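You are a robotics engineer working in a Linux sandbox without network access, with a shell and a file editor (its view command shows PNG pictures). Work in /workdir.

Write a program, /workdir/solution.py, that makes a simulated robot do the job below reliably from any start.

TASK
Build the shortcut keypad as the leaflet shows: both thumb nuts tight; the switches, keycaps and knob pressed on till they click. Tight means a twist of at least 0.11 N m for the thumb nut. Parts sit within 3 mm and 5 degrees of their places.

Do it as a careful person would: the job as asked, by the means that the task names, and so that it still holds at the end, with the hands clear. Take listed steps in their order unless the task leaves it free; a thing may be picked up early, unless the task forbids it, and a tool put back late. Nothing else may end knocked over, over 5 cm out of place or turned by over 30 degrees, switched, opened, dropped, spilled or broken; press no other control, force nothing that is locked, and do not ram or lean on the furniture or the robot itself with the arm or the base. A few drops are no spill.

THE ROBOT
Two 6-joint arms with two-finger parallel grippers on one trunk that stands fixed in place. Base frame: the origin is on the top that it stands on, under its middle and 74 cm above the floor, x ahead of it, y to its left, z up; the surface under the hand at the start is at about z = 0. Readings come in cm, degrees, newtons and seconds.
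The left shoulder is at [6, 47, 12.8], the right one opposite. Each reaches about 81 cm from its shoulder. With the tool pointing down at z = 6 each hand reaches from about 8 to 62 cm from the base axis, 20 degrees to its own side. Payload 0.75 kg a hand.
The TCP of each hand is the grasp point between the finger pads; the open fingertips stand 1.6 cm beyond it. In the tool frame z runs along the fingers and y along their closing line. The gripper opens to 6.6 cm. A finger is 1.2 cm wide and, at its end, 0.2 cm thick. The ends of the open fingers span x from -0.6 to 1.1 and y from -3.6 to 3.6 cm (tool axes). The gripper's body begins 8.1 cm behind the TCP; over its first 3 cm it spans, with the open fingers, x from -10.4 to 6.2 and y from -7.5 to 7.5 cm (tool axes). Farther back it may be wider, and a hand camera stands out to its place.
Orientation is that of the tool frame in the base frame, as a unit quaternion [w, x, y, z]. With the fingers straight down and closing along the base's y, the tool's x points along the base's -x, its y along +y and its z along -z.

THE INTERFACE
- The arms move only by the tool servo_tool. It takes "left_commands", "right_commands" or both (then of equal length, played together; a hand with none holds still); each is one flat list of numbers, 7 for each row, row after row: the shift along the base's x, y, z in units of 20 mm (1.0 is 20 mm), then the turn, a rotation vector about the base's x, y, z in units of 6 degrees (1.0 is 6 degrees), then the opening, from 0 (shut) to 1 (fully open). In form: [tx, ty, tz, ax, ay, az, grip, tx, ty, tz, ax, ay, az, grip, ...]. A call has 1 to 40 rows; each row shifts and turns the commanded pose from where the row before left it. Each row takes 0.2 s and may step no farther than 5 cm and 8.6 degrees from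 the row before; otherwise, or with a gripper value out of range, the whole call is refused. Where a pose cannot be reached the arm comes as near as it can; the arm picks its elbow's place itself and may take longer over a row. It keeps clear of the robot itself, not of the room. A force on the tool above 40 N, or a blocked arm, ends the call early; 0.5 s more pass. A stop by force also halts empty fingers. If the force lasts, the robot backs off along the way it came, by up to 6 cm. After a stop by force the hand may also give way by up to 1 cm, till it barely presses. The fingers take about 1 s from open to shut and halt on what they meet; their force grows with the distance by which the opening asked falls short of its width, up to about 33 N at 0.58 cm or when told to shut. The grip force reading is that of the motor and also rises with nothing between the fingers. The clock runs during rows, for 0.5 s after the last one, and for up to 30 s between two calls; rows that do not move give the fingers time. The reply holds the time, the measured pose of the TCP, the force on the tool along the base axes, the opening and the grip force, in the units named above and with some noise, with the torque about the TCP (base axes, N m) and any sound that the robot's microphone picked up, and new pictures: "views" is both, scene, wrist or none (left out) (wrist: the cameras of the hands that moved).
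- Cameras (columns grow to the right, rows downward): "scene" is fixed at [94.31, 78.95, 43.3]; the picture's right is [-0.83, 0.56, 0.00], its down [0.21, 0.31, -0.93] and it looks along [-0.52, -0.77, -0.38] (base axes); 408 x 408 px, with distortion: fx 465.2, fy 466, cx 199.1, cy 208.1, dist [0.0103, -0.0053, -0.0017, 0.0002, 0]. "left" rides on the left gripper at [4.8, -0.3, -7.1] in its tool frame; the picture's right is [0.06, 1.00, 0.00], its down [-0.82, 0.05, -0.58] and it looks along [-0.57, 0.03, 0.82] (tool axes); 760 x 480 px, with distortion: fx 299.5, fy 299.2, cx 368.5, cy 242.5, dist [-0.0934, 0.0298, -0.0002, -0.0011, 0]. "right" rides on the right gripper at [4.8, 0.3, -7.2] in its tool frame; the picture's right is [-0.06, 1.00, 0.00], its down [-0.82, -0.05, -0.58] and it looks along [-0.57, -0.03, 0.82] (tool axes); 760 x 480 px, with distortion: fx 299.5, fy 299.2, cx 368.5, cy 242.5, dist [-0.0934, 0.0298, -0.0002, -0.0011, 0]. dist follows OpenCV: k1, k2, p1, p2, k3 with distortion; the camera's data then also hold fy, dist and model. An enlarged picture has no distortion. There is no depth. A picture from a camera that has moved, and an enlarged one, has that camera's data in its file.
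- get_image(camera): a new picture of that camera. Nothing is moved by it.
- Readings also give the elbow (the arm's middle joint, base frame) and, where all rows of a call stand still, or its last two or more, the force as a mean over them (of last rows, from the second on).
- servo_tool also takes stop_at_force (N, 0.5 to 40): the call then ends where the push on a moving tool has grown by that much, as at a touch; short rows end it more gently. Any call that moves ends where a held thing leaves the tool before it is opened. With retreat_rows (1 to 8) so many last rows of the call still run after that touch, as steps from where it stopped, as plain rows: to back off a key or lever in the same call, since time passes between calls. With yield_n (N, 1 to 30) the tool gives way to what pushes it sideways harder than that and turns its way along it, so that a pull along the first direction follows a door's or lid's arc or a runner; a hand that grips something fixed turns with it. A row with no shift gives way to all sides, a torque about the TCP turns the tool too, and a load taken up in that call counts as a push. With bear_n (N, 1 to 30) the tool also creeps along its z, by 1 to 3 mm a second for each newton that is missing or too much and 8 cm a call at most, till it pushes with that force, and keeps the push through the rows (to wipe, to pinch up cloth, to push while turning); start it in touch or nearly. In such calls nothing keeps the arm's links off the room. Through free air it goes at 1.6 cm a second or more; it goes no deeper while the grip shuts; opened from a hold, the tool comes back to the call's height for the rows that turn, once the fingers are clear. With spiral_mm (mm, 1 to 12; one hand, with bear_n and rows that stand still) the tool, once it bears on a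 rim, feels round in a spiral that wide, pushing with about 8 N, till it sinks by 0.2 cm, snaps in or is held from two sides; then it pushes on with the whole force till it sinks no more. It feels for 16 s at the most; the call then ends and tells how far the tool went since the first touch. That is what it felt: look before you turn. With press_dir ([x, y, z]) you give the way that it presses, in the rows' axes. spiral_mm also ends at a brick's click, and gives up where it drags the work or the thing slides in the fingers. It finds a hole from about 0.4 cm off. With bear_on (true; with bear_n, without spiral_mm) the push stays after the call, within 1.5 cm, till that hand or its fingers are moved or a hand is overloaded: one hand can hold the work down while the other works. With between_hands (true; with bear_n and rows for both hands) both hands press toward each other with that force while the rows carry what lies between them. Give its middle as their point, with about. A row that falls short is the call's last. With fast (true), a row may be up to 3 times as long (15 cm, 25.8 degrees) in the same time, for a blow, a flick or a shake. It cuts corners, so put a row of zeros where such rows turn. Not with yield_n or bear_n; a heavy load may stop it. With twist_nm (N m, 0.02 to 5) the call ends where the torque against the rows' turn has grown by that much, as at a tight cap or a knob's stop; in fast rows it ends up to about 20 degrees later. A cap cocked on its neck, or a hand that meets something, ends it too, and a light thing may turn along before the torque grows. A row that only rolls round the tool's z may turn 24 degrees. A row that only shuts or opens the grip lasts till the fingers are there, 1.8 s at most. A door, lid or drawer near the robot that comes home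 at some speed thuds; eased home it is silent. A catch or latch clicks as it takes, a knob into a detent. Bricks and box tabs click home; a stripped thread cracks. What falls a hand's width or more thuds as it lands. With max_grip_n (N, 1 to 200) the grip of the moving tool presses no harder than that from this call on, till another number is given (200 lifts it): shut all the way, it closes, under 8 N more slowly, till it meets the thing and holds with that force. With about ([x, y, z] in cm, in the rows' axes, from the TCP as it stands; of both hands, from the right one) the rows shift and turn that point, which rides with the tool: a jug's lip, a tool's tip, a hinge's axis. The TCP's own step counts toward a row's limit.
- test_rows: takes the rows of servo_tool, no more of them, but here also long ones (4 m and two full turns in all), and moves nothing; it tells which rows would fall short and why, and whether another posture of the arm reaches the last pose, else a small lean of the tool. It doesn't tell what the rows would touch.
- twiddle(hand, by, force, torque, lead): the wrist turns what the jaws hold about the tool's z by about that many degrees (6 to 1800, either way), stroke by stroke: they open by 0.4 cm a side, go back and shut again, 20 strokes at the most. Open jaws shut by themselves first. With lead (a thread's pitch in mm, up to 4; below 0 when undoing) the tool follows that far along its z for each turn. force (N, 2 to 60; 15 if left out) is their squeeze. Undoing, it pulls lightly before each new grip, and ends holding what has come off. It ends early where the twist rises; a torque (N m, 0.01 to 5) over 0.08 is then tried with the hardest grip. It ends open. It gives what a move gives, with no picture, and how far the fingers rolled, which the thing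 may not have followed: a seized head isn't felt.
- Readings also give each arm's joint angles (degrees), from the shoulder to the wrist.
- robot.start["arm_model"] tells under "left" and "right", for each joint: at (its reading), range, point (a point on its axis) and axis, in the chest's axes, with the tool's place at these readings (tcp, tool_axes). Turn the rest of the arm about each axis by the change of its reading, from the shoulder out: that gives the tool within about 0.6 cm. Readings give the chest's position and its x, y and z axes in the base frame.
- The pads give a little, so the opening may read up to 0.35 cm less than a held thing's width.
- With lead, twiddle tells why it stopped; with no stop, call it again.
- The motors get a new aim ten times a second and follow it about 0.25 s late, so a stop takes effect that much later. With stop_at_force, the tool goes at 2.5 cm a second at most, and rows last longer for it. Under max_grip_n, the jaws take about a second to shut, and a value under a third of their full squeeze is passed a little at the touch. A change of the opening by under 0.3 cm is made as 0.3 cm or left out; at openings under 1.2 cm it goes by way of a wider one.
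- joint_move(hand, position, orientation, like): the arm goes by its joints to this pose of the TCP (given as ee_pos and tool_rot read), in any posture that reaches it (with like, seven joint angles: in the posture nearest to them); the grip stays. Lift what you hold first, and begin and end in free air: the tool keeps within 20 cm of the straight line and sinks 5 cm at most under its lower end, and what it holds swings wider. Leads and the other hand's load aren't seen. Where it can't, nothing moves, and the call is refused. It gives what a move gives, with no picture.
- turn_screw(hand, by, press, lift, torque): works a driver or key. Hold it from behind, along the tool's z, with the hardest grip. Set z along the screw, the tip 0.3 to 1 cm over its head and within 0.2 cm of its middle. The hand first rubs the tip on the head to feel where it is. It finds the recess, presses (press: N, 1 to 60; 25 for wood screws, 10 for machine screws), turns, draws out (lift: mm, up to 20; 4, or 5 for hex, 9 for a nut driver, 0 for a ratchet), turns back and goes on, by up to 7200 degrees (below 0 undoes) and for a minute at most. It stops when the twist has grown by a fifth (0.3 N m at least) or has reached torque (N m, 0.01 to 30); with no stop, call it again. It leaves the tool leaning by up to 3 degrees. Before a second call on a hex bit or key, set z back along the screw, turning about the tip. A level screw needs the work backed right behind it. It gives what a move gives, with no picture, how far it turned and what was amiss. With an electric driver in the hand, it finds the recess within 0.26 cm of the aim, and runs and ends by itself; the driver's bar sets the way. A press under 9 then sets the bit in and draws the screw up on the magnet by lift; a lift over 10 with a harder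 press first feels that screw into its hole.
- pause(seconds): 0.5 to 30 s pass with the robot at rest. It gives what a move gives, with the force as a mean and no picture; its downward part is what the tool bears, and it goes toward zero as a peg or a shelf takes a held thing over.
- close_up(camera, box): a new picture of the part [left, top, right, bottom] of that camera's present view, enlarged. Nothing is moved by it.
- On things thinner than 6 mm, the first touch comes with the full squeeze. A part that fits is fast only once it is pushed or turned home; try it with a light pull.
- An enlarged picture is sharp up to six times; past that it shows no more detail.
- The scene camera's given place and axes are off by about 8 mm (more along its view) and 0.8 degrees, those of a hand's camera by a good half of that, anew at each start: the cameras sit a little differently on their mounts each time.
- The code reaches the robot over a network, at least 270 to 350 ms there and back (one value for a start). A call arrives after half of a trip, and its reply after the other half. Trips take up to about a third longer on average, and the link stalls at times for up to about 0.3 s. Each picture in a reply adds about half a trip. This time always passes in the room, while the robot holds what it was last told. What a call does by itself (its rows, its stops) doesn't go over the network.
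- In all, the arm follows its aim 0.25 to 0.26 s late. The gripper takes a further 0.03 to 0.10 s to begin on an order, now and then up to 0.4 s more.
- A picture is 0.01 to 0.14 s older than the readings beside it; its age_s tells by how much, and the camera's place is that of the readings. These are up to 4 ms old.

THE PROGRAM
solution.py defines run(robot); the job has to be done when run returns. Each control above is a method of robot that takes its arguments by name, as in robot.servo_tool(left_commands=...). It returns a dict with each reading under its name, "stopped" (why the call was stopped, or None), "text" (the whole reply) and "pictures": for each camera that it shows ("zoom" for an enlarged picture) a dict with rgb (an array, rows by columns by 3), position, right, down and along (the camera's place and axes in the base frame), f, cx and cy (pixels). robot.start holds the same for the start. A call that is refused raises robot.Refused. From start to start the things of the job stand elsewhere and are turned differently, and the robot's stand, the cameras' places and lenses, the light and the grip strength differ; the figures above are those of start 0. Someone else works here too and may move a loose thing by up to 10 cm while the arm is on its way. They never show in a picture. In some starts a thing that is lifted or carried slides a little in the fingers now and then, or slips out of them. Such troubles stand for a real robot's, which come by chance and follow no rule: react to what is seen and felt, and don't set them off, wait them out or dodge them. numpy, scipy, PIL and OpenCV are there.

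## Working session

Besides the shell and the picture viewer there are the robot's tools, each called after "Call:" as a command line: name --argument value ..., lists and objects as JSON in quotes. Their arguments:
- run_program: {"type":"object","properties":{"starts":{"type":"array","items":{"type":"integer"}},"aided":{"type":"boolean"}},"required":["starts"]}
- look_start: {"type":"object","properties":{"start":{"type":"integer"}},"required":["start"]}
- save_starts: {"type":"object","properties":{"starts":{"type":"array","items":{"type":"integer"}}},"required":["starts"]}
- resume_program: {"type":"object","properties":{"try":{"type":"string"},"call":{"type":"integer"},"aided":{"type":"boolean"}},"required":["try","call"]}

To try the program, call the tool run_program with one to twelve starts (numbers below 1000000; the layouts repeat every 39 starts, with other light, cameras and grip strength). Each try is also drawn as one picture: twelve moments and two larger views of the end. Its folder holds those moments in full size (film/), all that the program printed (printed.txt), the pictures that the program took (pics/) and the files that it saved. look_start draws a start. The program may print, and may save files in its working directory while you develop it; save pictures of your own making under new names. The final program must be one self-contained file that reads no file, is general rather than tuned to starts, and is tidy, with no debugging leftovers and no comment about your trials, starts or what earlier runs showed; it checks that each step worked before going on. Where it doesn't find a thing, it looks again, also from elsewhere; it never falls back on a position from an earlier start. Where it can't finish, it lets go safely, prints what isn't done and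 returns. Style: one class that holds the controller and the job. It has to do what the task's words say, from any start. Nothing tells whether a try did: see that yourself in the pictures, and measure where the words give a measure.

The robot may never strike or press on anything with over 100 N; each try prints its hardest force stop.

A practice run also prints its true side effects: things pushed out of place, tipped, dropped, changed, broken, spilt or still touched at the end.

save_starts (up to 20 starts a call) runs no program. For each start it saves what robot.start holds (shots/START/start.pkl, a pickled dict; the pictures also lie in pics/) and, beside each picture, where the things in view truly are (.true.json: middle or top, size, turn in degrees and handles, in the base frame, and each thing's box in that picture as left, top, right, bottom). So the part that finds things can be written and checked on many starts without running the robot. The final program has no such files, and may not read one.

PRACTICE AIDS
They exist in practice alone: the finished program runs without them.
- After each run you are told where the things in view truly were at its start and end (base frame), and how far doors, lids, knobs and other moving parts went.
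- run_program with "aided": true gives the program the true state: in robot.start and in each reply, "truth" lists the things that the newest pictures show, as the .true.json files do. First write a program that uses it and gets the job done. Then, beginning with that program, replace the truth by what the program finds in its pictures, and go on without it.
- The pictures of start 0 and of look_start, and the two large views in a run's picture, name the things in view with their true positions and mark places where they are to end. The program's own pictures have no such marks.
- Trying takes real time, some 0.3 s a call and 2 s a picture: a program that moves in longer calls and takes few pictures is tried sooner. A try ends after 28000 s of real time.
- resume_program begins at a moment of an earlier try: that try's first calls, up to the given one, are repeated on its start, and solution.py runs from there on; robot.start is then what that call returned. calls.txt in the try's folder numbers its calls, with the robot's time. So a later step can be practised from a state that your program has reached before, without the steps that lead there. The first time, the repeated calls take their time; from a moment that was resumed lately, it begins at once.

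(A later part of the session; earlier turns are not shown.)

```bash
cd /workdir; sed -n 1,330p src/f_job.py
```

```text
    # ------------------------------------------------------------ finding things

    def body(self):
        """The case with the long part that lies uppermost in it, covered here and there by the small parts."""
        layers = [(SHAPES[name] if name in ('board', 'plate') else hiding(SHAPES[name]), flat(x, y, PARTS[name].seat))
                  for name, x, y in self.mounted]
        return alone('case') + layers[:3][-1:] + layers[3:]

    def placed(self, group):
        return [(shape, self.case @ at) for shape, at in group]

    def fittings(self):
        """The small parts that are mounted, as they stand in the room."""
        return self.placed(self.body()[2:])

    def lookouts(self, arm, target, yaw):
        """Up to four poses from which a hand's camera sees all round a point, the first looking toward about yaw."""
        poses = []
        for aside in (0, -35, 35, -70, 70, -110, 110, -145, 145, 180):
            options = [pinching(carry(flat(*target[:2], 0, yaw + aside), (-back, 0, LOOKOUT_HEIGHT)), yaw + aside, tilt)
                       for back, tilt in ((3, 20), (8, 20), (8, 0), (13, 0), (19, 0), (25, 0))]
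            poses += [option for option in options if self.spare(arm, option) > 1.5][:1]
        return poses[:4]

    def best_match(self, view, group, spots, spread):
        """Of some scanned spots, the place where the picture confirms most of a large thing, or None."""
        fits = [self.locate(view, group, spot, spread, restarts=10 * (rank < 5)) for rank, spot in enumerate(spots)]
        found = max(fits, key=lambda found: found.share ** 2 * found.count, default=None)
        sure = found and any(found.count > count and found.share > share for count, share in ((180, 0.6), (60, 0.72), (40, 0.9)))
        return levelled(found.place, 0) if sure and max(found.doubt[:2]) < 0.5 else None

    def spot_large(self, view, group, near, radius):
        """Scans a picture for a large thing on the bench and levels the hand by it. Gives its place, or None."""
        spots = scan(view, group, near[:3, 3], radius, np.arange(-60, 61, 6) + yaw_of(near), 1.0)
        spots = [spot for spot in spots if off_leaflet(self.leaflet, spot[:3, 3]) > 0 or self.left.tray is None]
        place = self.best_match(view, group, spots[:5], (1.5, 1.5, 0.7, 3, 3, 6))
        if place is not None:
            found = self.level(view, group, place, 1.5)
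            return levelled(found.place, 0) if found.levelled else None
        return None

    def find_large(self, arm, title, group, guesses, yaw):
        """Looks for a large thing about each of some places in turn, and then again from other sides."""
        self.make_way_for(arm)
        arm.grip = 1.0
        looks = [(rank, near, lookout) for near in guesses for rank, lookout in enumerate(self.lookouts(arm, near[:3, 3], yaw))]
        for _, near, lookout in sorted(looks, key=lambda look: look[0]):
            self.travel(arm, lookout, LOOKOUT_HEIGHT)
            place = self.spot_large(self.look(arm), group, near, 22)
            if place is not None:
                return place
        raise LookupError(f'the {title} is nowhere to be seen')

    def find_case(self):
        arm = min(self.arms.values(), key=lambda arm: norm(arm.shoulder - self.case[:3, 3]))
        between_trays = flat(*(self.left.tray + self.right.tray)[:3, 3] / 2, 90)
        self.case = self.find_large(arm, 'case', self.body(), (self.case, between_trays), -70 * arm.side)
        self.case_lost = False

    def find_leaflet(self):
        for x, y, z in ((36, 17, 17), (36, 27, 17), (33, 20, 17), (42, 27, 15), (41, 19, 15)):
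            self.travel(self.left, pinching((x, y, z), 0, 28), z)
            view = self.look(self.left)
            self.level(view, alone('tray'), self.left.tray)
            spots = scan(view, alone('leaflet'), (x - 6, y, 0), 16, np.arange(60, 121, 5), 1.0)
            slid = [spot @ flat(along) for spot in spots[:2] for along in (-4.5, -3, -1.5, 1.5, 3, 4.5)]
            place = self.best_match(view, alone('leaflet'), spots[:5] + slid, (1, 1, 0.1, 0.7, 0.7, 3))
            if place is not None:
                return place
        raise LookupError('the leaflet is nowhere to be seen')

    def square_up(self, arm):
        """Corrects a hand's heading by how far its tray seems to shift when the hand moves."""
        start = self.tool(arm)
        self.move(arm, pose(flat(yaw=self.heading(arm, start))[:3, 0] * -14) @ start)
        found = self.level(self.look(arm), alone('tray'), arm.tray, 1.0)
        way, slip = (self.tool(arm) - start)[:3, 3], (found.place - arm.tray)[:3, 3]
        angle = np.cross(way, slip)[2] / (way @ way)
        if found.levelled and abs(angle) < 0.15 and abs(way @ slip) < 0.06 * (way @ way):
            arm.twist[2] += angle
            arm.tray = levelled(self.tool(arm) @ inv(arm.eye) @ found.pose, 0)

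    def survey(self):
        """Finds the trays, the leaflet and the case: roughly with the fixed camera, then well with the hands."""
        scene = view_of(self.robot.start['pictures']['scene'])

        def guesses(name, y):
            return [*scan(scene, alone(name), (50, y, 0), 16, np.arange(42, 139, 6), 1.0)[:1], flat(50, y, 0, 90)]

        self.case = guesses('case', 0)[0]
        for arm in (self.right, self.left):
            arm.tray = self.find_large(arm, 'tray', alone('tray'), guesses('tray', 26.5 * arm.side), 90 * arm.side)
            self.square_up(arm)
        self.leaflet = self.find_leaflet()
        self.find_case()

    def off_case(self, point):
        return (np.abs(carry(inv(self.case), point)[:2]) - (10.2, 2.7)).max()

    def rest_height(self, name, point):
        """How high a loose part's underside lies at a point: on a tray, on the case or on the bench."""
        if self.off_case(point) < 0:
            return PLATE_TOP if len(self.mounted) >= 3 else PARTS[name].seat
        return PARTS[name].rest if any(off_tray(arm.tray, point) < 0 for arm in self.arms.values()) else 0.0

    def spot_part(self, view, name, near, radius):
        """Scans a picture for a loose part. Of several alike, gives the nearest to the point scanned about."""
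        part, places, reference = PARTS[name], [], yaw_of(view.arm.tray)
        yaws = reference + (np.arange(-60, 61, 5) if part.long else (-30, 0, 30) if part.period else np.zeros(1))
        hidden = self.placed(self.body()) if near[2] < 1.5 and not part.long else self.fittings()
        taken = self.mirages + [self.case @ flat(x, y) for other, x, y in self.mounted if other == name]
        for spot in scan(view, alone(name), near, radius, yaws, 0.6 if part.long else 0.35):
            for key, guess in ways_to_lie(name, spot, 60) if name in self.upset else [(name, spot)]:
                spread = (0.6, 0.6, 0.3, 1, 1, 3 if part.long else 15 if PARTS[key].period else 0.01)
                found = self.locate(view, alone(key), guess, spread, hidden)
                if is_part(view, key, found) and off_leaflet(self.leaflet, found.place[:3, 3]) > 1:
                    height = self.rest_height(name, found.place[:3, 3])
                    eye, seen = view.pose[:3, 3], found.place[:3, 3]
                    yaw = reference + wrap(yaw_of(found.place) - reference, part.period or 1e-9)
                    place = flat(*(eye + (seen - eye) * (height - eye[2]) / (seen - eye)[2]), yaw)
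                    rank = norm(place[:2, 3] - near[:2]) // 2.5 * 100 * (name in ('switch', 'nut')) - found.share * found.count
                    if all(norm((other - place)[:2, 3]) > 1.6 for other in taken):
                        places.append((rank, place))
        return min(places, key=lambda option: option[0])[1] if places else None

    def find_part(self, arm, name):
        """Looks for a loose part where the last one was lost, if one was, on and about the hand's tray, and about the case."""
        self.make_way_for(arm)
        if self.stray_seen:
            self.stray_seen = False
            return self.stray
        arm.grip, stray, self.stray = 1.0, self.stray, None
        for near in (stray, arm.tray, self.case)[stray is None:]:
            on_tray = near is arm.tray
            for lookout in self.lookouts(arm, near[:3, 3], 90 * arm.side)[:3 + on_tray]:
                self.travel(arm, lookout, LOOKOUT_HEIGHT - 4)
                view = self.look(arm)
                if on_tray:
                    found = self.level(view, alone('tray'), arm.tray, 1.5)
                    place = levelled(found.place, 0) if found.levelled else self.spot_large(view, alone('tray'), arm.tray, 14)
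                    near = arm.tray = arm.tray if place is None else place
                for height in [PARTS[name].rest] if on_tray else (0.2, self.rest_height(name, self.case[:3, 3])):
                    place = self.spot_part(view, name, np.r_[near[:2, 3], height], 22 if height < 1.5 or on_tray else 15)
                    if place is not None:
                        return place
        self.mirages = []
        raise LookupError(f'no loose {PARTS[name].title} is to be seen')

    def level_beside(self, view, name, place):
        """Levels a hand by the tray or the case, whichever is seen near a loose part. Gives the part's place, which
        goes along with the tray's."""
        arm, hidden = view.arm, [(SHAPES[name], place)]
        by_case = self.off_case(place[:3, 3]) < off_tray(arm.tray, place[:3, 3])
        if by_case and self.level(view, self.body(), self.case, 1.0, hidden).levelled:
            return place
        before, found = arm.tray, self.level(view, alone('tray'), arm.tray, 1.0, hidden)
        if found.levelled and found.share > 0.8 and max(found.doubt[:2]) < 0.5:
            arm.tray = levelled(found.place, 0)
        elif not (found.levelled or by_case):
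            self.level(view, self.body(), self.case, 1.0, hidden)
        return arm.tray @ inv(before) @ place

    def study(self, arm, name, place, expected):
        """Looks closely at a part that may have tipped over. Gives the name for the way that it lies, and its place."""
        place, grasp = self.choose_grasp(arm, name, place, [])
        self.travel(arm, raised(place, 4) @ grasp, CARRY_HEIGHT)
        view = self.look(arm)
        place = self.level_beside(view, name, place)
        spot, options = self.spot_part(view, name, place[:3, 3], 2.5), []
        view = self.look(arm, carry(place if spot is None else spot, UP * 0.7), 7.5)
        for key, guess in ways_to_lie(name, place if spot is None else spot, 30):
            found = self.locate(view, alone(key), guess, (0.3, 0.3, 0.3, 3, 3, 15 if PARTS[key].period else 0.01), self.fittings())
            if found.share > (0.45 if spot is not None else 0.6 if key == name else 0.75):
                options.append((found.share + 0.07 * (key == name) + 0.01 * found.place[:3, 0] @ expected, key, found.place))
        if not options:
            self.mirages.append(place)
            raise LookupError(f'the {PARTS[name].title} is not where it seemed to be')
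        _, key, place = max(options, key=lambda option: option[0])
        if key in (name, (name, 180)) and 180 in PARTS[name].rests:
            key = (name, 180) if shows_underside(view, name, place) else name
        return key, levelled(place, place[2, 3])

    def inspect(self, arm, name, place, slack, view=None):
        """Measures a part near its expected place, with an enlarged picture if it is small."""
        part, view = PARTS[name], view or self.look(arm)
        swing = 0.01 if not part.period else 3 if part.long else 6
        found = self.locate(view, alone(name), place, (slack, slack, 0.3, 1, 1, swing), self.fittings())
        least = 0.3 if name in TIPPED else 0.5
        if not part.long and found.share > least:
            view = self.look(arm, found.place[:3, 3], 7.5)
            found = self.locate(view, alone(name), found.place, (0.1, 0.1, 0.3, 0.7, 0.7, swing / 2), self.fittings())
        if found.share < least:
            raise LookupError(f'the {part.title} is not where it was expected')
        return found.place

    def refit_load(self, view, slack):
        """Finds the held part between the fingers, where it may have slid or swung."""
        arm, load = view.arm, view.arm.load
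        part = PARTS[load.name]
        spread = np.array([slack, 0.05, slack, 1, 12 * slack, 1 if part.period else 0.01])
        guess = arm.eye @ load.at
        search = 2 * slack * view.lens[0, 0] / norm(guess[:3, 3])
        found = fit(view, alone(load.name), guess, spread, view.blockers, search)
        if not part.long:
            unmoved = fit(view, alone(load.name), guess, spread * (0.3, 0.5, 0.1, 0.3, 0.1, 0.7), view.blockers, 0.3 * search)
            found = found if found.count > 1.12 * unmoved.count else unmoved
        if found.share > 0.45:
            load.at = inv(arm.eye) @ found.pose
        return found.share > 0.45

    def check_load(self, view, slack):
        if not (self.refit_load(view, slack) or self.refit_load(view, 0.7)):
            raise RuntimeError(f'the {PARTS[view.arm.load.name].title} sits askew in the fingers')

    def check_load_closely(self, arm):
        self.check_load(self.look(arm, carry(self.tool(arm) @ arm.load.at, UP * 0.7), 7.5), 0.3)

    def sight(self, arm, slack, extra=()):
        """Measures the held part, and the case under it. Gives the case's place with any tilt that it has."""
        if arm.load and not PARTS[arm.load.name].period:
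            self.check_load_closely(arm)
        view = self.look(arm)
        if arm.load:
            if PARTS[arm.load.name].period:
                self.check_load(view, 0.15)
            view.blockers.append((SHAPES[arm.load.name], arm.eye @ arm.load.at))
        for allowed in (slack, 2.0):
            found = self.level(view, self.body() + list(extra), self.case, allowed)
            if shows_case(found):
                self.case = levelled(found.place, 0)
                return found.place
        self.case_lost = True
        raise LookupError('the case is not where it was expected')

    # ------------------------------------------------------------ bringing the case within reach

    def best_tilt(self, arm, places, points, yaw, tilts):
        """The most that an arm has to spare at all of some points on the case, with any one of some tilts."""
        return np.max([np.min([self.spare(arm, places @ pinching(point, yaw, tilt)) for point in points], 0).clip(None, 3.5)
                       - 0.03 * (tilt - tilts[0]) for tilt in tilts], 0)

    def spare_round(self, arm, places, stud, yaws):
        """What an upright hand has to spare over a stud while it faces each of these ways."""
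        spots = np.broadcast_to(np.eye(4), places.shape).copy()
        spots[..., :3, 3] = (places @ flat(*stud, 2.8))[..., :3, 3]
        return np.array([self.spare(arm, spots @ pinching((0, 0, 0), yaw, 0, ROLL_AXIS)) for yaw in yaws])

    def nut_options(self, places, stud):
        """(spare, the hand that turns the nut, x): with an x, the left hand passes the nut on by way of the plate there."""
        def placing(arm, point, tilt):
            return self.spare(arm, places @ pinching((*point, PLATE_TOP + 2), 0, tilt)) + 0.5

        strokes = {name: minimum_filter1d(self.spare_round(arm, places, stud, range(0, 360, 30)), 6, axis=0, mode='wrap').max(0)
                   for name, arm in self.arms.items()}
        direct = placing(self.left, stud, SMALL_TILTS[-1])
        options = [(np.minimum(strokes[name], direct).clip(None, 3.5) - 0.1 * (arm is self.right), arm, None)
                   for name, arm in self.arms.items()]
        for x in (3.0, 0.6, -1.8, -4.2):
            passed = [placing(self.left, (x, 0), SMALL_TILTS[-1]), placing(self.right, (x, 0), 0), placing(self.right, stud, 0)]
            options.append((np.min([strokes['right'], *passed], 0).clip(None, 3.5) - 0.5, self.right, x))
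        return options

    def comfort(self, places, stage):
        """What the arms have to spare for a stage of the work, with the case at these places."""
        if stage == LAYING:
            return self.best_tilt(self.right, places, ((0, 0, 1), (0, -4, 5), (0, 4, 5)), 180, LONG_TILTS)
        if stage < KEYING:
            return np.max([option[0] for option in self.nut_options(places, STUDS[stage - 1])], 0)
        points = ((KEYS['red'], 0, 2.5), (KEYS['red'] - 1, 0, CARRY_HEIGHT), (DIAL, 0, 3))
        return np.minimum(self.best_tilt(self.left, places, points, 0, SMALL_TILTS[:2]),
                          self.best_tilt(self.left, places, points, 0, SMALL_TILTS[2:]))

    def gaps(self, places):
        """How far the case stays from the leaflet and the end of the work area, and from the trays."""
        rim = spread_out(places, CASE_RIM)
        bounds = np.minimum(off_leaflet(self.leaflet, rim), self.left.tray[1, 3] + 11 - rim[..., 1])
        return bounds.min(-1), np.min([off_tray(arm.tray, rim).min(-1) for arm in self.arms.values()], 0)

    def case_grips(self, stage):
        """(arm, x, grasp) for the ways to hold the case. Once it is screwed together the left hand may lift it by its middle."""
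        holds = [(arm, x, tilt) for arm in self.arms.values() for x, tilt in ((2.5, 18), (4.5, 18), (6.5, 20), (8, 25))]
        holds += [(self.left, 0, 20)] * (stage == KEYING)
        return [(arm, x, pinching((arm.side * x, 0, PARTS['case'].pinch), 90 - 90 * arm.side, tilt)) for arm, x, tilt in holds]

    def route(self, stage, least):
        """The first leg of the way to where the case suits a stage best, or None if it gains too little comfort there.

        A leg is an arm, its grasp, the places that the case passes, and how high it is held.
        """
        places, holds = bench_grid(self.leaflet), self.case_grips(stage)
        bounds, trays = self.gaps(places)
        apart = norm(places[..., :2, 3] - self.case[:2, 3], axis=-1) + 10 * norm(places[..., :2, 0] - self.case[:2, 0], axis=-1)
        start = np.unravel_index(apart.argmin(), apart.shape)
        aloft, reach = trays < min(0.7, trays[start]), np.full((len(holds), *apart.shape), -np.inf)
        for layer, (arm, x, grasp) in zip(reach, holds):
            free = (bounds >= min(0.7, bounds[start])) & (~aloft | (x == 0))
            layer[free] = self.spare(arm, places[free] @ grasp)
        skew, gap = np.abs(BENCH_TURNS).clip(None, 45), np.minimum(bounds, trays)
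        cramp = sum(np.clip(2.5 - room, 0, 2.5) ** 2 for room in (bounds, trays, reach)) - 0.3 * trays.clip(None, 0)
        barred = np.where(reach > -0.5, 0, np.inf)
        fees = barred + 60 * np.maximum(1.2 - reach, 0) + np.reshape([25 + x for _, x, _ in holds], (-1, 1, 1, 1))
        costs = travel_costs(barred + 1 + skew / 15 + cramp, fees, start)
        cells = np.argwhere(np.isfinite(costs.min(0)) & (gap > 1) & (apart > apart[start]))
        price = (costs.min(0) + 40 * np.maximum(2 - gap, 0) ** 2 + skew)[tuple(cells.T)]
        for later in range(stage, KEYING + 1):
            lack = np.maximum(3 - self.comfort(places[tuple(cells.T)], later), 0)
            price += 100 * lack ** 2 if later == stage else np.minimum(12 * lack ** 2, 40)
            order = np.argsort(price)[:2000]
            cells, price = cells[order], price[order]
        if not len(cells) or self.comfort(places[tuple(cells[0])], stage) < least:
            return None
        hold, way = first_leg(costs, fees, start, tuple(cells[0]))
        arm, _, grasp = holds[hold]
        return arm, grasp, places[way], 3.5 if aloft[way].any() else 0.3

    def bring_case(self, stage):
        """Moves the case till the arms can do this stage of the work on it with ease."""
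        enough = 0.5 if stage == self.stage else 2.2
        for _ in range(5):
            now = self.comfort(self.case, stage)
            leg = self.route(stage, now + 0.7) if now < enough else None
            if leg is None:
                break
            self.shift_case(*leg)
        if self.comfort(self.case, stage) < -0.5:
            raise RuntimeError('there is no room to work on the case')
        self.stage = stage

    def shift_case(self, arm, grasp, way, height):
        """Slides or carries the case along a way."""
```

```bash
cd /workdir; sed -n 331,800p src/f_job.py
```

```text
        self.make_way_for(arm)
        arm.grip, expected = 1.0, self.case
        for above in (8, 4):
            self.travel(arm, raised(self.case, above) @ grasp, 8)
            self.sight(arm, 1.0)
        if norm(between(expected, self.case)[:3]) > 2.5:
            return
        self.settle(arm, raised(self.case, 2.2) @ grasp, 0.2, height=0.4)
        self.settle(arm, self.case @ grasp, 0.2, 3, height=0.25)
        self.clasp(arm, 'case', self.case)
        self.settle(arm, raised(self.case, height) @ inv(arm.load.at), 0.4, 3, height=0.5)
        for last in way[::-1][:-1:3][::-1]:
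            self.move(arm, raised(last, height) @ inv(arm.load.at), pace=1.5)
            self.case = levelled(self.tool(arm) @ arm.load.at, 0)
        self.settle(arm, raised(last, 0.2) @ inv(arm.load.at), 0.3, 2, height=0.5)
        self.move(arm, raised(last, -0.1) @ inv(arm.load.at), pace=1, touching=True)
        self.case = levelled(self.tool(arm) @ arm.load.at, 0)
        self.release(arm, 6)
        self.sight(arm, 1.0)

    # ------------------------------------------------------------ taking and leaving parts

    def finger_room(self, tool, width):
        """How far the opened fingers stay from the trays' rims, and from the case or from what stands on it."""
        blades = carry(tool, [(x, side * (width / 2 + 0.8 + 0.45 * up), FINGERTIP - up)
                              for up in (0, 0.8, 1.6, 2.4) for x in (-0.15 - 0.37 * up, 0.8 + 0.2 * up) for side in (-1, 1)])
        gaps = [np.maximum(np.abs(off_tray(arm.tray, blades) + 0.3) - 0.4, blades[:, 2] - 1.1).min() for arm in self.arms.values()]
        local = carry(inv(self.case), blades)
        if local[:, 2].min() < PLATE_TOP:
            return min(*gaps, (np.abs(local) - (10.2, 2.7, PLATE_TOP)).max(1).min() - 0.2)
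        local = local[:4]
        standing = [*STUDS, (DIAL, 0), *((x, y) for _, x, y in self.mounted[3:])]
        others = [spot for spot in standing if norm(local.mean(0)[:2] - spot) > 1]
        return norm(local[:, None, :2] - others, axis=2).min() - 1.2

    def choose_grasp(self, arm, name, place, seats):
        """A part's place, turned as its symmetry allows, and the tool's pose in it that suits that place and its seats."""
        part, options = PARTS[name], []
        ways = [(180, tilt) for tilt in LONG_TILTS] if part.long else [(0, tilt) for tilt in SMALL_TILTS] + [(180, 0)]
        for (yaw, tilt), angle in product(ways, range(0, 360, 360 if part.long else part.period or 30)):
            turned = place @ flat(yaw=angle)
            dip = 0 if part.long else 0.4 * np.sin(np.radians(tilt))
            grasp = pinching(UP * max(part.pinch + dip, 0.2 - place[2, 3]), yaw, tilt)
            spare = min(self.spare(arm, frame @ grasp) for frame in (turned, raised(turned, 5), *seats))
            outward = arm.side * (carry(turned @ grasp, (-10.4, 0, -8.1))[1] - arm.tray[1, 3]) - 13
            merit = min(spare, 3) + 4 * min(spare, 0) - 0.03 * tilt - 0.1 * (yaw > 0) - 0.6 * (angle > 0) - 0.1 * max(outward, 0)
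            if not part.long:
                merit += 6 * min(self.finger_room(turned @ grasp, part.width) - 0.3, 0)
                merit -= 4 * sum(abs(wrap(yaw_of(turned) - blocked, 180)) < 20 for blocked in self.shunned)
            options.append((merit, turned, grasp))
        return max(options, key=lambda option: option[0])[1:]

    def clasp(self, arm, name, place):
        self.set_opening(arm, 0)
        arm.load = Record(name=name, at=inv(self.tool(arm)) @ place, source=place)
        if not self.is_holding(arm):
            raise RuntimeError(f'the fingers missed the {PARTS[name].title}')

    def release(self, arm, rise):
        """Opens the fingers a little wider than what they hold and lifts them clear."""
        load, arm.load = arm.load, None
        self.set_opening(arm, PARTS[load.name].width + 1.2)
        self.move(arm, raised(self.tool(arm), rise))

    def pick(self, arm, name, place, grasp):
        """Closes in on a part, measuring it on the way down, takes it and lifts it."""
        part, rest, self.stray = PARTS[name], place[2, 3], place
        arm.grip = min((part.width + (0.7 if self.shunned else 1.3)) / FULL_OPENING, 1)
        for height, slack in ((5, 0.8), (2, 0.4)):
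            self.travel(arm, raised(place, height) @ grasp, CARRY_HEIGHT)
            view = self.look(arm)
            if name in ('board', 'plate'):
                self.level(view, alone(name), place, slack)
            elif height > 2 or self.off_case(place[:3, 3]) < 0:
                place = self.level_beside(view, name, place)
            seen = self.inspect(arm, name, place, slack, view)
            place = levelled(seen, rest if part.long else seen[2, 3])
        if part.long:
            self.settle(arm, raised(place, 1.4) @ grasp, 0.15, 3, height=0.3)
        self.move(arm, place @ grasp, pace=1.5, touching=True)
        if (self.tool(arm) - place @ grasp)[2, 3] > 0.55:
            self.shunned.append(yaw_of(place))
            raise RuntimeError(f'the fingers do not get down beside the {part.title}')
        self.settle(arm, place @ grasp, 0.12, 5, height=0.1)
        self.clasp(arm, name, place)
        arm.load.at[1, 3], self.shunned = 0, []
        self.move(arm, raised(place, 4.5) @ grasp)
        if part.long:
            self.check_load(self.look(arm), 0.2)
        elif name not in TIPPED:
            self.check_load_closely(arm)

    def set_down(self, arm, place):
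        """Stands the held part on a level spot and lets go of it."""
        self.travel(arm, raised(place, 0.7) @ inv(arm.load.at), CARRY_HEIGHT + 0.5)
        self.settle(arm, raised(place, 0.5) @ inv(arm.load.at), 0.15, 3, height=0.2)
        self.move(arm, raised(place, -0.15) @ inv(arm.load.at), pace=1, touching=True)
        self.release(arm, 4)

    def strain(self, arm, tool):
        """By how much a steeply leaning hand lacks reach, or room beside the case and within the work area."""
        floor, wrist = carry(tool, HAND_FLOOR), np.degrees(joints_for(arm.shoulder, tool)[4:])
        off_case = (np.abs(carry(inv(self.case), floor)) - (10.2, 2.7, 4.3)).max(1).min()
        inside = np.maximum(self.left.tray[1, 3] + 13 - floor[:, 1], floor[:, 2] - 9).min()
        return max(1.2 - min(self.spare(arm, tool), *((122, ROLL_LIMIT) - np.abs(wrist)) / 3, off_case, inside), 0)

    def tumble(self, arm, name, place):
        """Turns a tipped part back: takes it with the hand leaning one way, and sets it down leaning the other way.

        Gives the direction in which the part's top then points, if it is not yet upright.
        """
        part, middle, takes, puts = PARTS[name], corners(SHAPES[name])[:, 2].max() / 2, [], []
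        for angle, (yaw, tilts) in product(range(0, 360, part.period or 30), SWINGS.items()):
            for lost, tilt in enumerate(tilts):
                beyond = (middle - 0.2 - 0.5 * abs(np.sin(np.radians(tilt)))) / np.cos(np.radians(tilt))
                turned, grasp = place @ flat(yaw=angle), pinching(UP * middle, yaw, tilt) @ flat(z=min(beyond, 0.4))
                cramp = 6 * max(0.3 - self.finger_room(turned @ grasp, part.width), 0)
                cramp += 0.06 * abs(tilt) * (self.off_case(place[:3, 3]) < 0 or len(self.shunned) > 0)
                cramp += 4 * sum(abs(wrap(yaw_of(turned) - blocked, 180)) < 20 for blocked in self.shunned)
                strain = sum(self.strain(arm, raised(turned, height) @ grasp) for height in (0, 5))
                takes.append((0.3 * lost + cramp + 2 * strain, turned, grasp, yaw))
        _, turned, grasp, yaw = min(takes, key=lambda option: option[0])
        self.pick(arm, name, turned, grasp)
        spots = [arm.tray @ spot for spot in self.vacant] or [place]
        for spot, way, (lost, tilt) in product(spots, range(0, 360, 15), enumerate(SWINGS[yaw][:-4:-1])):
            tool, again = (pinching(carry(spot, UP * 0.8), way, lean) for lean in (tilt, SWINGS[yaw][0]))
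            strain = self.strain(arm, tool) + self.strain(arm, raised(tool, 5)) + 0.3 * self.strain(arm, again)
            puts.append((0.3 * lost + 2 * strain - 0.03 * min(self.spare(arm, tool), 5), spot, tool))
        _, spot, tool = min(puts, key=lambda option: option[0])
        goal = tool @ arm.load.at
        goal = raised(goal, spot[2, 3] + 0.25 - carry(goal, corners(SHAPES[name]))[:, 2].min())
        self.travel(arm, raised(goal, 3) @ inv(arm.load.at), CARRY_HEIGHT + 0.5)
        goal = self.level_beside(self.look(arm), name, goal)
        self.set_down(arm, goal)
        self.stray = goal
        return np.cross(goal[:3, 1], UP)

    def find_upright(self, arm, name):
        """Finds a small part, and stands it up first if it has fallen over."""
        expected = np.zeros(3)
        for _ in range(6):
            lying, place = name, self.find_part(arm, name)
            if name in self.upset:
                lying, place = self.study(arm, name, place, expected)
            if lying == name:
                self.vacant += [inv(arm.tray) @ place] * int(off_tray(arm.tray, place[:3, 3]) < -2)
                return place
            expected = self.tumble(arm, lying, place)
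        raise RuntimeError(f'the {PARTS[name].title} will not stand upright')

    def recover(self):
        """After a setback: lays a part that is still held back where it came from, and lifts the hands clear."""
        for arm in self.arms.values():
            try:
                if arm.load and arm.load.name != 'case':
                    if self.is_holding(arm):
                        self.stray = arm.load.source
                        self.set_down(arm, arm.load.source)
                    else:
                        self.stray = self.tool(arm) @ arm.load.at
            except SETBACKS as setback:
                print(f'Then {setback}.')
            try:
                if arm.load:
                    self.release(arm, 2)
                if not arm.parked:
                    self.move(arm, raised(self.tool(arm), max(10 - self.tool(arm)[2, 3], 0)))
            except SETBACKS as setback:
                print(f'Then {setback}.')

    # ------------------------------------------------------------ mounting parts

    def over(self, arm, seat, height, offset=(0, 0)):
        """The tool pose that holds its part above a seat on the case."""
        return self.case @ flat(*offset, height) @ seat @ inv(arm.load.at)

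    def bring_over(self, arm, seat):
        """Carries a small part to just above its seat, measuring both on the way down."""
        self.travel(arm, self.over(arm, seat, CARRY_HEIGHT), CARRY_HEIGHT)
        self.sight(arm, 1.0)
        self.move(arm, self.over(arm, seat, PARTS[arm.load.name].hover + 0.7))
        self.sight(arm, 0.3)

    def sinks(self, arm, goal, limit):
        """Lowers the held part, and tells whether it got below a height."""
        self.move(arm, goal, pace=1, touching=True)
        return (self.tool(arm) @ arm.load.at)[2, 3] < limit

    def is_centred(self, arm, seat, limit):
        """Whether a picture shows the held part on its seat, not beside it, and sunk below a height."""
        case = self.sight(arm, 0.3)
        x, y, z = (inv(case @ seat) @ self.tool(arm) @ arm.load.at)[:3, 3]
        return np.hypot(x, y) < 0.2 and z < limit

    def lower_on(self, arm, seat, span=1.0):
        """Lowers the held part till it has found its stud, hole or stem, feeling round about while it is blocked.

        A round part swings unseen in the fingers each time that it is blocked, so it gets few tries on one grip.
        """
        part = PARTS[arm.load.name]
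        blocked = part.blocked + (arm.load.name == 'nut') * np.interp(lean_of(arm.load.at), SMALL_TILTS, FLUTE_ERRORS)
        depths = [(part.probe, blocked)] + [(part.seat - 0.05, part.seat + 0.45)] * part.long
        for offset in [(0, 0), *islice(self.probes, len(PROBES) if part.period else 3)]:
            self.settle(arm, self.over(arm, seat, part.hover, offset), 0.05 + 0.002 * span, 10, span, 0.12)
            sunk = all(self.sinks(arm, self.over(arm, seat, aim, offset), limit) for aim, limit in depths)
            if sunk and (part.period or self.is_centred(arm, seat, blocked)):
                return offset
            self.move(arm, self.over(arm, seat, part.hover + 0.6, offset))
            if part.long:
                self.check_load(self.look(arm), 0.4)
            elif self.is_centred(arm, seat, blocked + 0.25):  # it has caught after all, and the case follows it
                self.move(arm, self.over(arm, seat, part.probe), pace=1, touching=True)
                return 0, 0
        raise RuntimeError(f'the {part.title} does not go onto its seat')

    def is_seated(self, arm, name, seat, height):
        """Tells from a picture whether a part sits so high on its seat; if not, notes where it is."""
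        part, view = PARTS[name], self.look(arm)
        place = self.case @ raised(seat, height)
        case = self.level(view, alone('case') if part.long else self.body(), self.case, 0.5, [(SHAPES[name], place)])
        measured = shows_case(case)
        self.case_lost = not measured and name != 'plate'
        if measured:
            self.case = levelled(case.place, 0)
            place = self.case @ raised(seat, height)
        if not part.long:
            view = self.look(arm, place[:3, 3], 7.5)
        hidden = self.placed(self.body()) if name == 'weight' else self.fittings()
        found = self.locate(view, alone(name), place, (0.3, 0.3, 0.4, 3, 3, 3 if part.period else 0.01), hidden)
        miss = between(place, found.place)
        highest = 0.1 if name == 'weight' else 0.6 if name == 'plate' else 0.27
        seated = found.share > 0.45 and norm(miss[:2]) < 0.3 and -0.6 < miss[2] < highest and np.degrees(norm(miss[3:])) < 5
        self.stray_seen = not seated and found.share > 0.8
        self.stray = None if seated else levelled(found.place, found.place[2, 3]) if self.stray_seen else place
        return seated

    def lay_in(self, name):
        """Lays the weight in its pocket, or the board or the plate over the studs, which they hide from above."""
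        arm, part, seat = self.right, PARTS[name], np.eye(4)
        place = self.find_part(arm, name)
        self.pick(arm, name, *self.choose_grasp(arm, name, place, [self.case @ flat(0, y, 5.5) for y in (-4, 4)]))
        sightings = []
        for side, height in ((0, 6), (0, 2.3)) if name == 'weight' else ((-4, 5.5), (-4, 3.5), (4, 3.5)):
            self.travel(arm, self.over(arm, seat, height, (0, side)), 5)
            self.sight(arm, 1.0)
            sightings.append(self.case)
        if name == 'weight':
            self.settle(arm, self.over(arm, seat, part.hover), 0.045, 20, 5.5, 0.18)
        else:
            self.case = stepped(sightings[1], between(*sightings[1:]) / 2)
            self.travel(arm, self.over(arm, seat, part.hover + 1), 5)
            self.check_load(self.look(arm), 0.15)
            self.lower_on(arm, seat, 8.6)
        self.release(arm, 5)
        if not self.is_seated(arm, name, seat, part.seat):
            raise RuntimeError(f'the {part.title} is not in its place')

    def press_on(self, name, x):
        """Sets a switch, a keycap or the knob on its seat and presses till it clicks."""
        arm, part, seat = self.left, PARTS[name], flat(x)
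        place = self.find_upright(arm, name)
        place, grasp = self.choose_grasp(arm, name, place, [self.case @ flat(x, 0, z) for z in (part.seat, CARRY_HEIGHT)])
        self.pick(arm, name, place, grasp)
        self.bring_over(arm, seat)
        self.clicked = False
        offset = self.lower_on(arm, seat)
        self.push(arm, self.over(arm, seat, part.seat, offset), (0.3, 0.6))
        self.relax(arm)
        self.stray = levelled(self.tool(arm) @ arm.load.at, part.seat)
        self.release(arm, 2.5)
        for _ in range(3):
            if not self.clicked:
                self.press_with_tips(arm, name, self.inspect(arm, name, self.stray, 0.3), grasp)
        self.move(arm, raised(self.tool(arm), 1.5))
        if not (self.is_seated(arm, name, seat, part.seat) or self.clicked):
            raise RuntimeError(f'the {part.title} is not in its place')
        return self.clicked

    def push(self, arm, level, depths):
        """Aims ever deeper below a pose, which presses ever harder, till there is a click or the push is firm."""
        drift = np.zeros(3)
        for depth in depths:
            if self.clicked or self.reply[arm.name + '_contact_force'][2] > 31:
                break
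            self.move(arm, pose(-drift - depth * UP) @ level, pace=1, touching=True)
            drift += 0.7 * (self.tool(arm) - level)[:3, 3] * (1, 1, 0)

    def press_with_tips(self, arm, name, place, grasp):
        """Presses on the middle of a part's top with the shut fingertips."""
        part, tilt = PARTS[name], lean_of(grasp)
        yaw = yaw_of(self.case @ grasp @ pose(rotation=DOWN))
        top = pinching((*place[:2, 3], part.seat + part.top), yaw, tilt, PAD_MIDDLE - 0.35 * (tilt > 5))
        self.set_opening(arm, 0)
        self.settle(arm, raised(top, 0.8), 0.08, 8, height=0.2)
        self.push(arm, top, np.arange(0.3, 3.4, 0.25))
        self.move(arm, raised(top, 2))
        self.set_opening(arm, part.width + 1.2)

    def start_nut(self, stud, x):
        """Sets a nut on a stud, where its thread catches. With an x, the left hand passes it to the right one there."""
        arm, seat = self.left, flat(*stud)
        place = self.find_upright(arm, 'nut')
        spot = seat if x is None else flat(x)
        self.pick(arm, 'nut', *self.choose_grasp(arm, 'nut', place, [self.case @ raised(spot, z) for z in (3, CARRY_HEIGHT)]))
        if x is not None:
            self.travel(arm, self.over(arm, spot, CARRY_HEIGHT - 1), CARRY_HEIGHT)
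            self.sight(arm, 1.0)
            self.set_down(arm, self.case @ raised(spot, PLATE_TOP))
            self.stray = self.case @ raised(spot, PLATE_TOP)
            arm, grasp = self.right, pinching(UP * 0.5, 0)
            self.make_way_for(arm)
            self.travel(arm, self.case @ raised(spot, PLATE_TOP + 5) @ grasp, CARRY_HEIGHT + 2)
            self.sight(arm, 1.0, [(SHAPES['nut'], raised(spot, PLATE_TOP))])
            self.pick(arm, 'nut', self.case @ raised(spot, PLATE_TOP), grasp)
        self.bring_over(arm, seat)
        self.lower_on(arm, seat)
        self.relax(arm)
        self.release(arm, 4)
        if not self.is_seated(arm, 'nut', seat, THREAD_START):
            raise RuntimeError('the thumb nut has not caught on its stud')

    def stroke_for(self, arm, stud):
        """The way that a hand faces at the start of its longest free stroke on a stud, and that stroke's angle."""
        yaws = self.heading(arm, self.case @ flat(*stud)) + np.arange(150, -151, -10)
        spare = self.spare_round(arm, self.case, stud, yaws)
        runs, _ = label(spare > min(2, minimum_filter1d(spare, 13, mode='constant', cval=-99).max()) - 0.01)
        longest = yaws[runs == np.bincount(runs)[1:].argmax() + 1]
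        return longest[0], longest[0] - longest[-1]

    def nut_on(self, stud):
        """A started nut in the case's frame, as far down as its turns have brought it."""
        return SHAPES['nut'], flat(*stud, max(THREAD_START - NUT_PITCH * self.started[stud] / 360, PLATE_TOP))

    def regrip_nut(self, arm, stud):
        """Opens, rolls back, takes the nut anew and bears on it, so that the case stays put. Gives the stroke's angle."""
        arm.load = None
        self.set_opening(arm, 3.6)
        yaw, stroke = self.stroke_for(arm, stud)
        heading = self.heading(arm, self.tool(arm))
        back = wrap(yaw - heading) - wrap(yaw_of(self.tool(arm) @ pose(rotation=DOWN)) - heading)
        if abs(back) > 5:
            self.move(arm, raised(self.tool(arm), max(PLATE_TOP + FINGERTIP + 1 - self.tool(arm)[2, 3], 0.3)))
            self.roll(arm, -back, 24)
        self.sight(arm, 0.4, [self.nut_on(stud)])
        self.settle(arm, pinching(carry(self.case, (*stud, 2.9)), yaw, 0, ROLL_AXIS), 0.12, 5, height=0.12)
        self.clasp(arm, 'nut', self.case @ flat(*stud, PLATE_TOP))
        arm.load = None
        self.bear_down(arm, stud, 0.2)
        return stroke

    def bear_down(self, arm, stud, depth):
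        """Presses on a held nut, leaning against the arm's bending and onto the case's far end, which then resists turning."""
        tool = self.tool(arm)
        ways = flat(yaw=self.heading(arm, tool))[:3, 0] - np.sign(stud[0]) * self.case[:3, 0]
        lean = turn(np.cross(UP, ways) * np.radians(1.4 * depth))
        self.move(arm, pose(tool[:3, 3] - depth * UP, lean @ tool[:3, :3]), touching=True)

    def twist(self, arm):
        """The torque with which the nut resists the wrist, in N m."""
        return -np.dot(self.reply[arm.name + '_moment'], self.read(arm)[:3, 2])

    def screw_on(self, stud):
        """Starts a nut on a stud, runs it down stroke by stroke and makes it tight."""
        _, arm, x = max(self.nut_options(self.case, stud), key=lambda option: option[0])
        if stud not in self.started:
            self.start_nut(stud, x)
            self.started[stud] = 0.0
        self.make_way_for(arm)
        arm.grip = 3.6 / FULL_OPENING
        self.travel(arm, pinching(carry(self.case, (*stud, 6.5)), self.stroke_for(arm, stud)[0], 0, ROLL_AXIS), CARRY_HEIGHT + 1)
        self.sight(arm, 1.0, [self.nut_on(stud)])
        while self.started[stud] < 4000:
            stroke = self.regrip_nut(arm, stud)
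            if self.started[stud] + stroke < FREE_RUN:
                self.started[stud] += self.roll(arm, stroke, 24, NUT_PITCH, twist_nm=0.1)
                if self.reply['stopped']:
                    self.started[stud] = FREE_RUN
            elif self.snug_up(arm, stud, stroke):
                self.set_opening(arm, 4)
                self.move(arm, raised(self.tool(arm), 4))
                if not self.is_seated(arm, 'nut', flat(*stud), PLATE_TOP):
                    raise RuntimeError('the thumb nut is not down on the plate')
                return
        raise RuntimeError('the thumb nut does not get tight')

    def snug_up(self, arm, stud, stroke):
        """Turns a nut in short steps, and in shorter ones once it resists. Tells whether the twist got high enough."""
        self.bear_down(arm, stud, 0.55)
        twists = [0.0, 0.0]
        while stroke > 0 and np.mean(twists[-2:]) < SNUG_TWIST and sum(twist > SEAT_TWIST for twist in twists) < 8:
            step = 4 if twists[-1] > SEAT_TWIST else 15
            self.started[stud] += self.roll(arm, step, step, NUT_PITCH) if twists[-1] < SNUG_TWIST + 0.04 else 0
            twists.append(self.twist(arm))
            stroke -= step
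        return np.mean(twists[-2:]) > SNUG_TWIST - 0.04

    # ------------------------------------------------------------ the job

    def mount(self, name, x, y):
        """One step of the leaflet, begun anew after a setback."""
        self.probes, self.shunned, self.mirages, self.stray, self.stray_seen = cycle(PROBES), [], [], None, False
        for _ in range(16):
            try:
                if self.case_lost:
                    self.find_case()
                if name == 'nut':
                    self.bring_case(1 + STUDS.index((x, y)))
                    self.screw_on((x, y))
                elif PARTS[name].top:
                    self.bring_case(KEYING)
                    if not self.press_on(name, x):
                        print(f'The {PARTS[name].title} is pressed home firmly, but no click was heard.')
                else:
                    self.bring_case(LAYING)
                    self.lay_in(name)
                self.mounted.append((name, x, y))
                return
            except SETBACKS as setback:
                print(f'Setback with the {PARTS[name].title}: {setback}.')
                if PARTS[name].rests:
                    self.upset.add(name)
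                self.recover()
        raise RuntimeError(f'the {PARTS[name].title} could not be mounted')

    def build(self):
        try:
            self.survey()
            for step in STEPS:
                self.mount(*step)
            print('The keypad is built.')
        except SETBACKS as failure:
            self.recover()
            missing = ', '.join(PARTS[name].title for name, _, _ in STEPS[len(self.mounted):])
            print(f'Stopped, as {failure}. Not mounted: {missing}.')
        for arm in self.arms.values():
            try:
                self.park(arm)
            except SETBACKS as setback:
                print(f'The {arm.name} hand could not be parked: {setback}.')


def run(robot):
    KeypadBuilder(robot).build()
```

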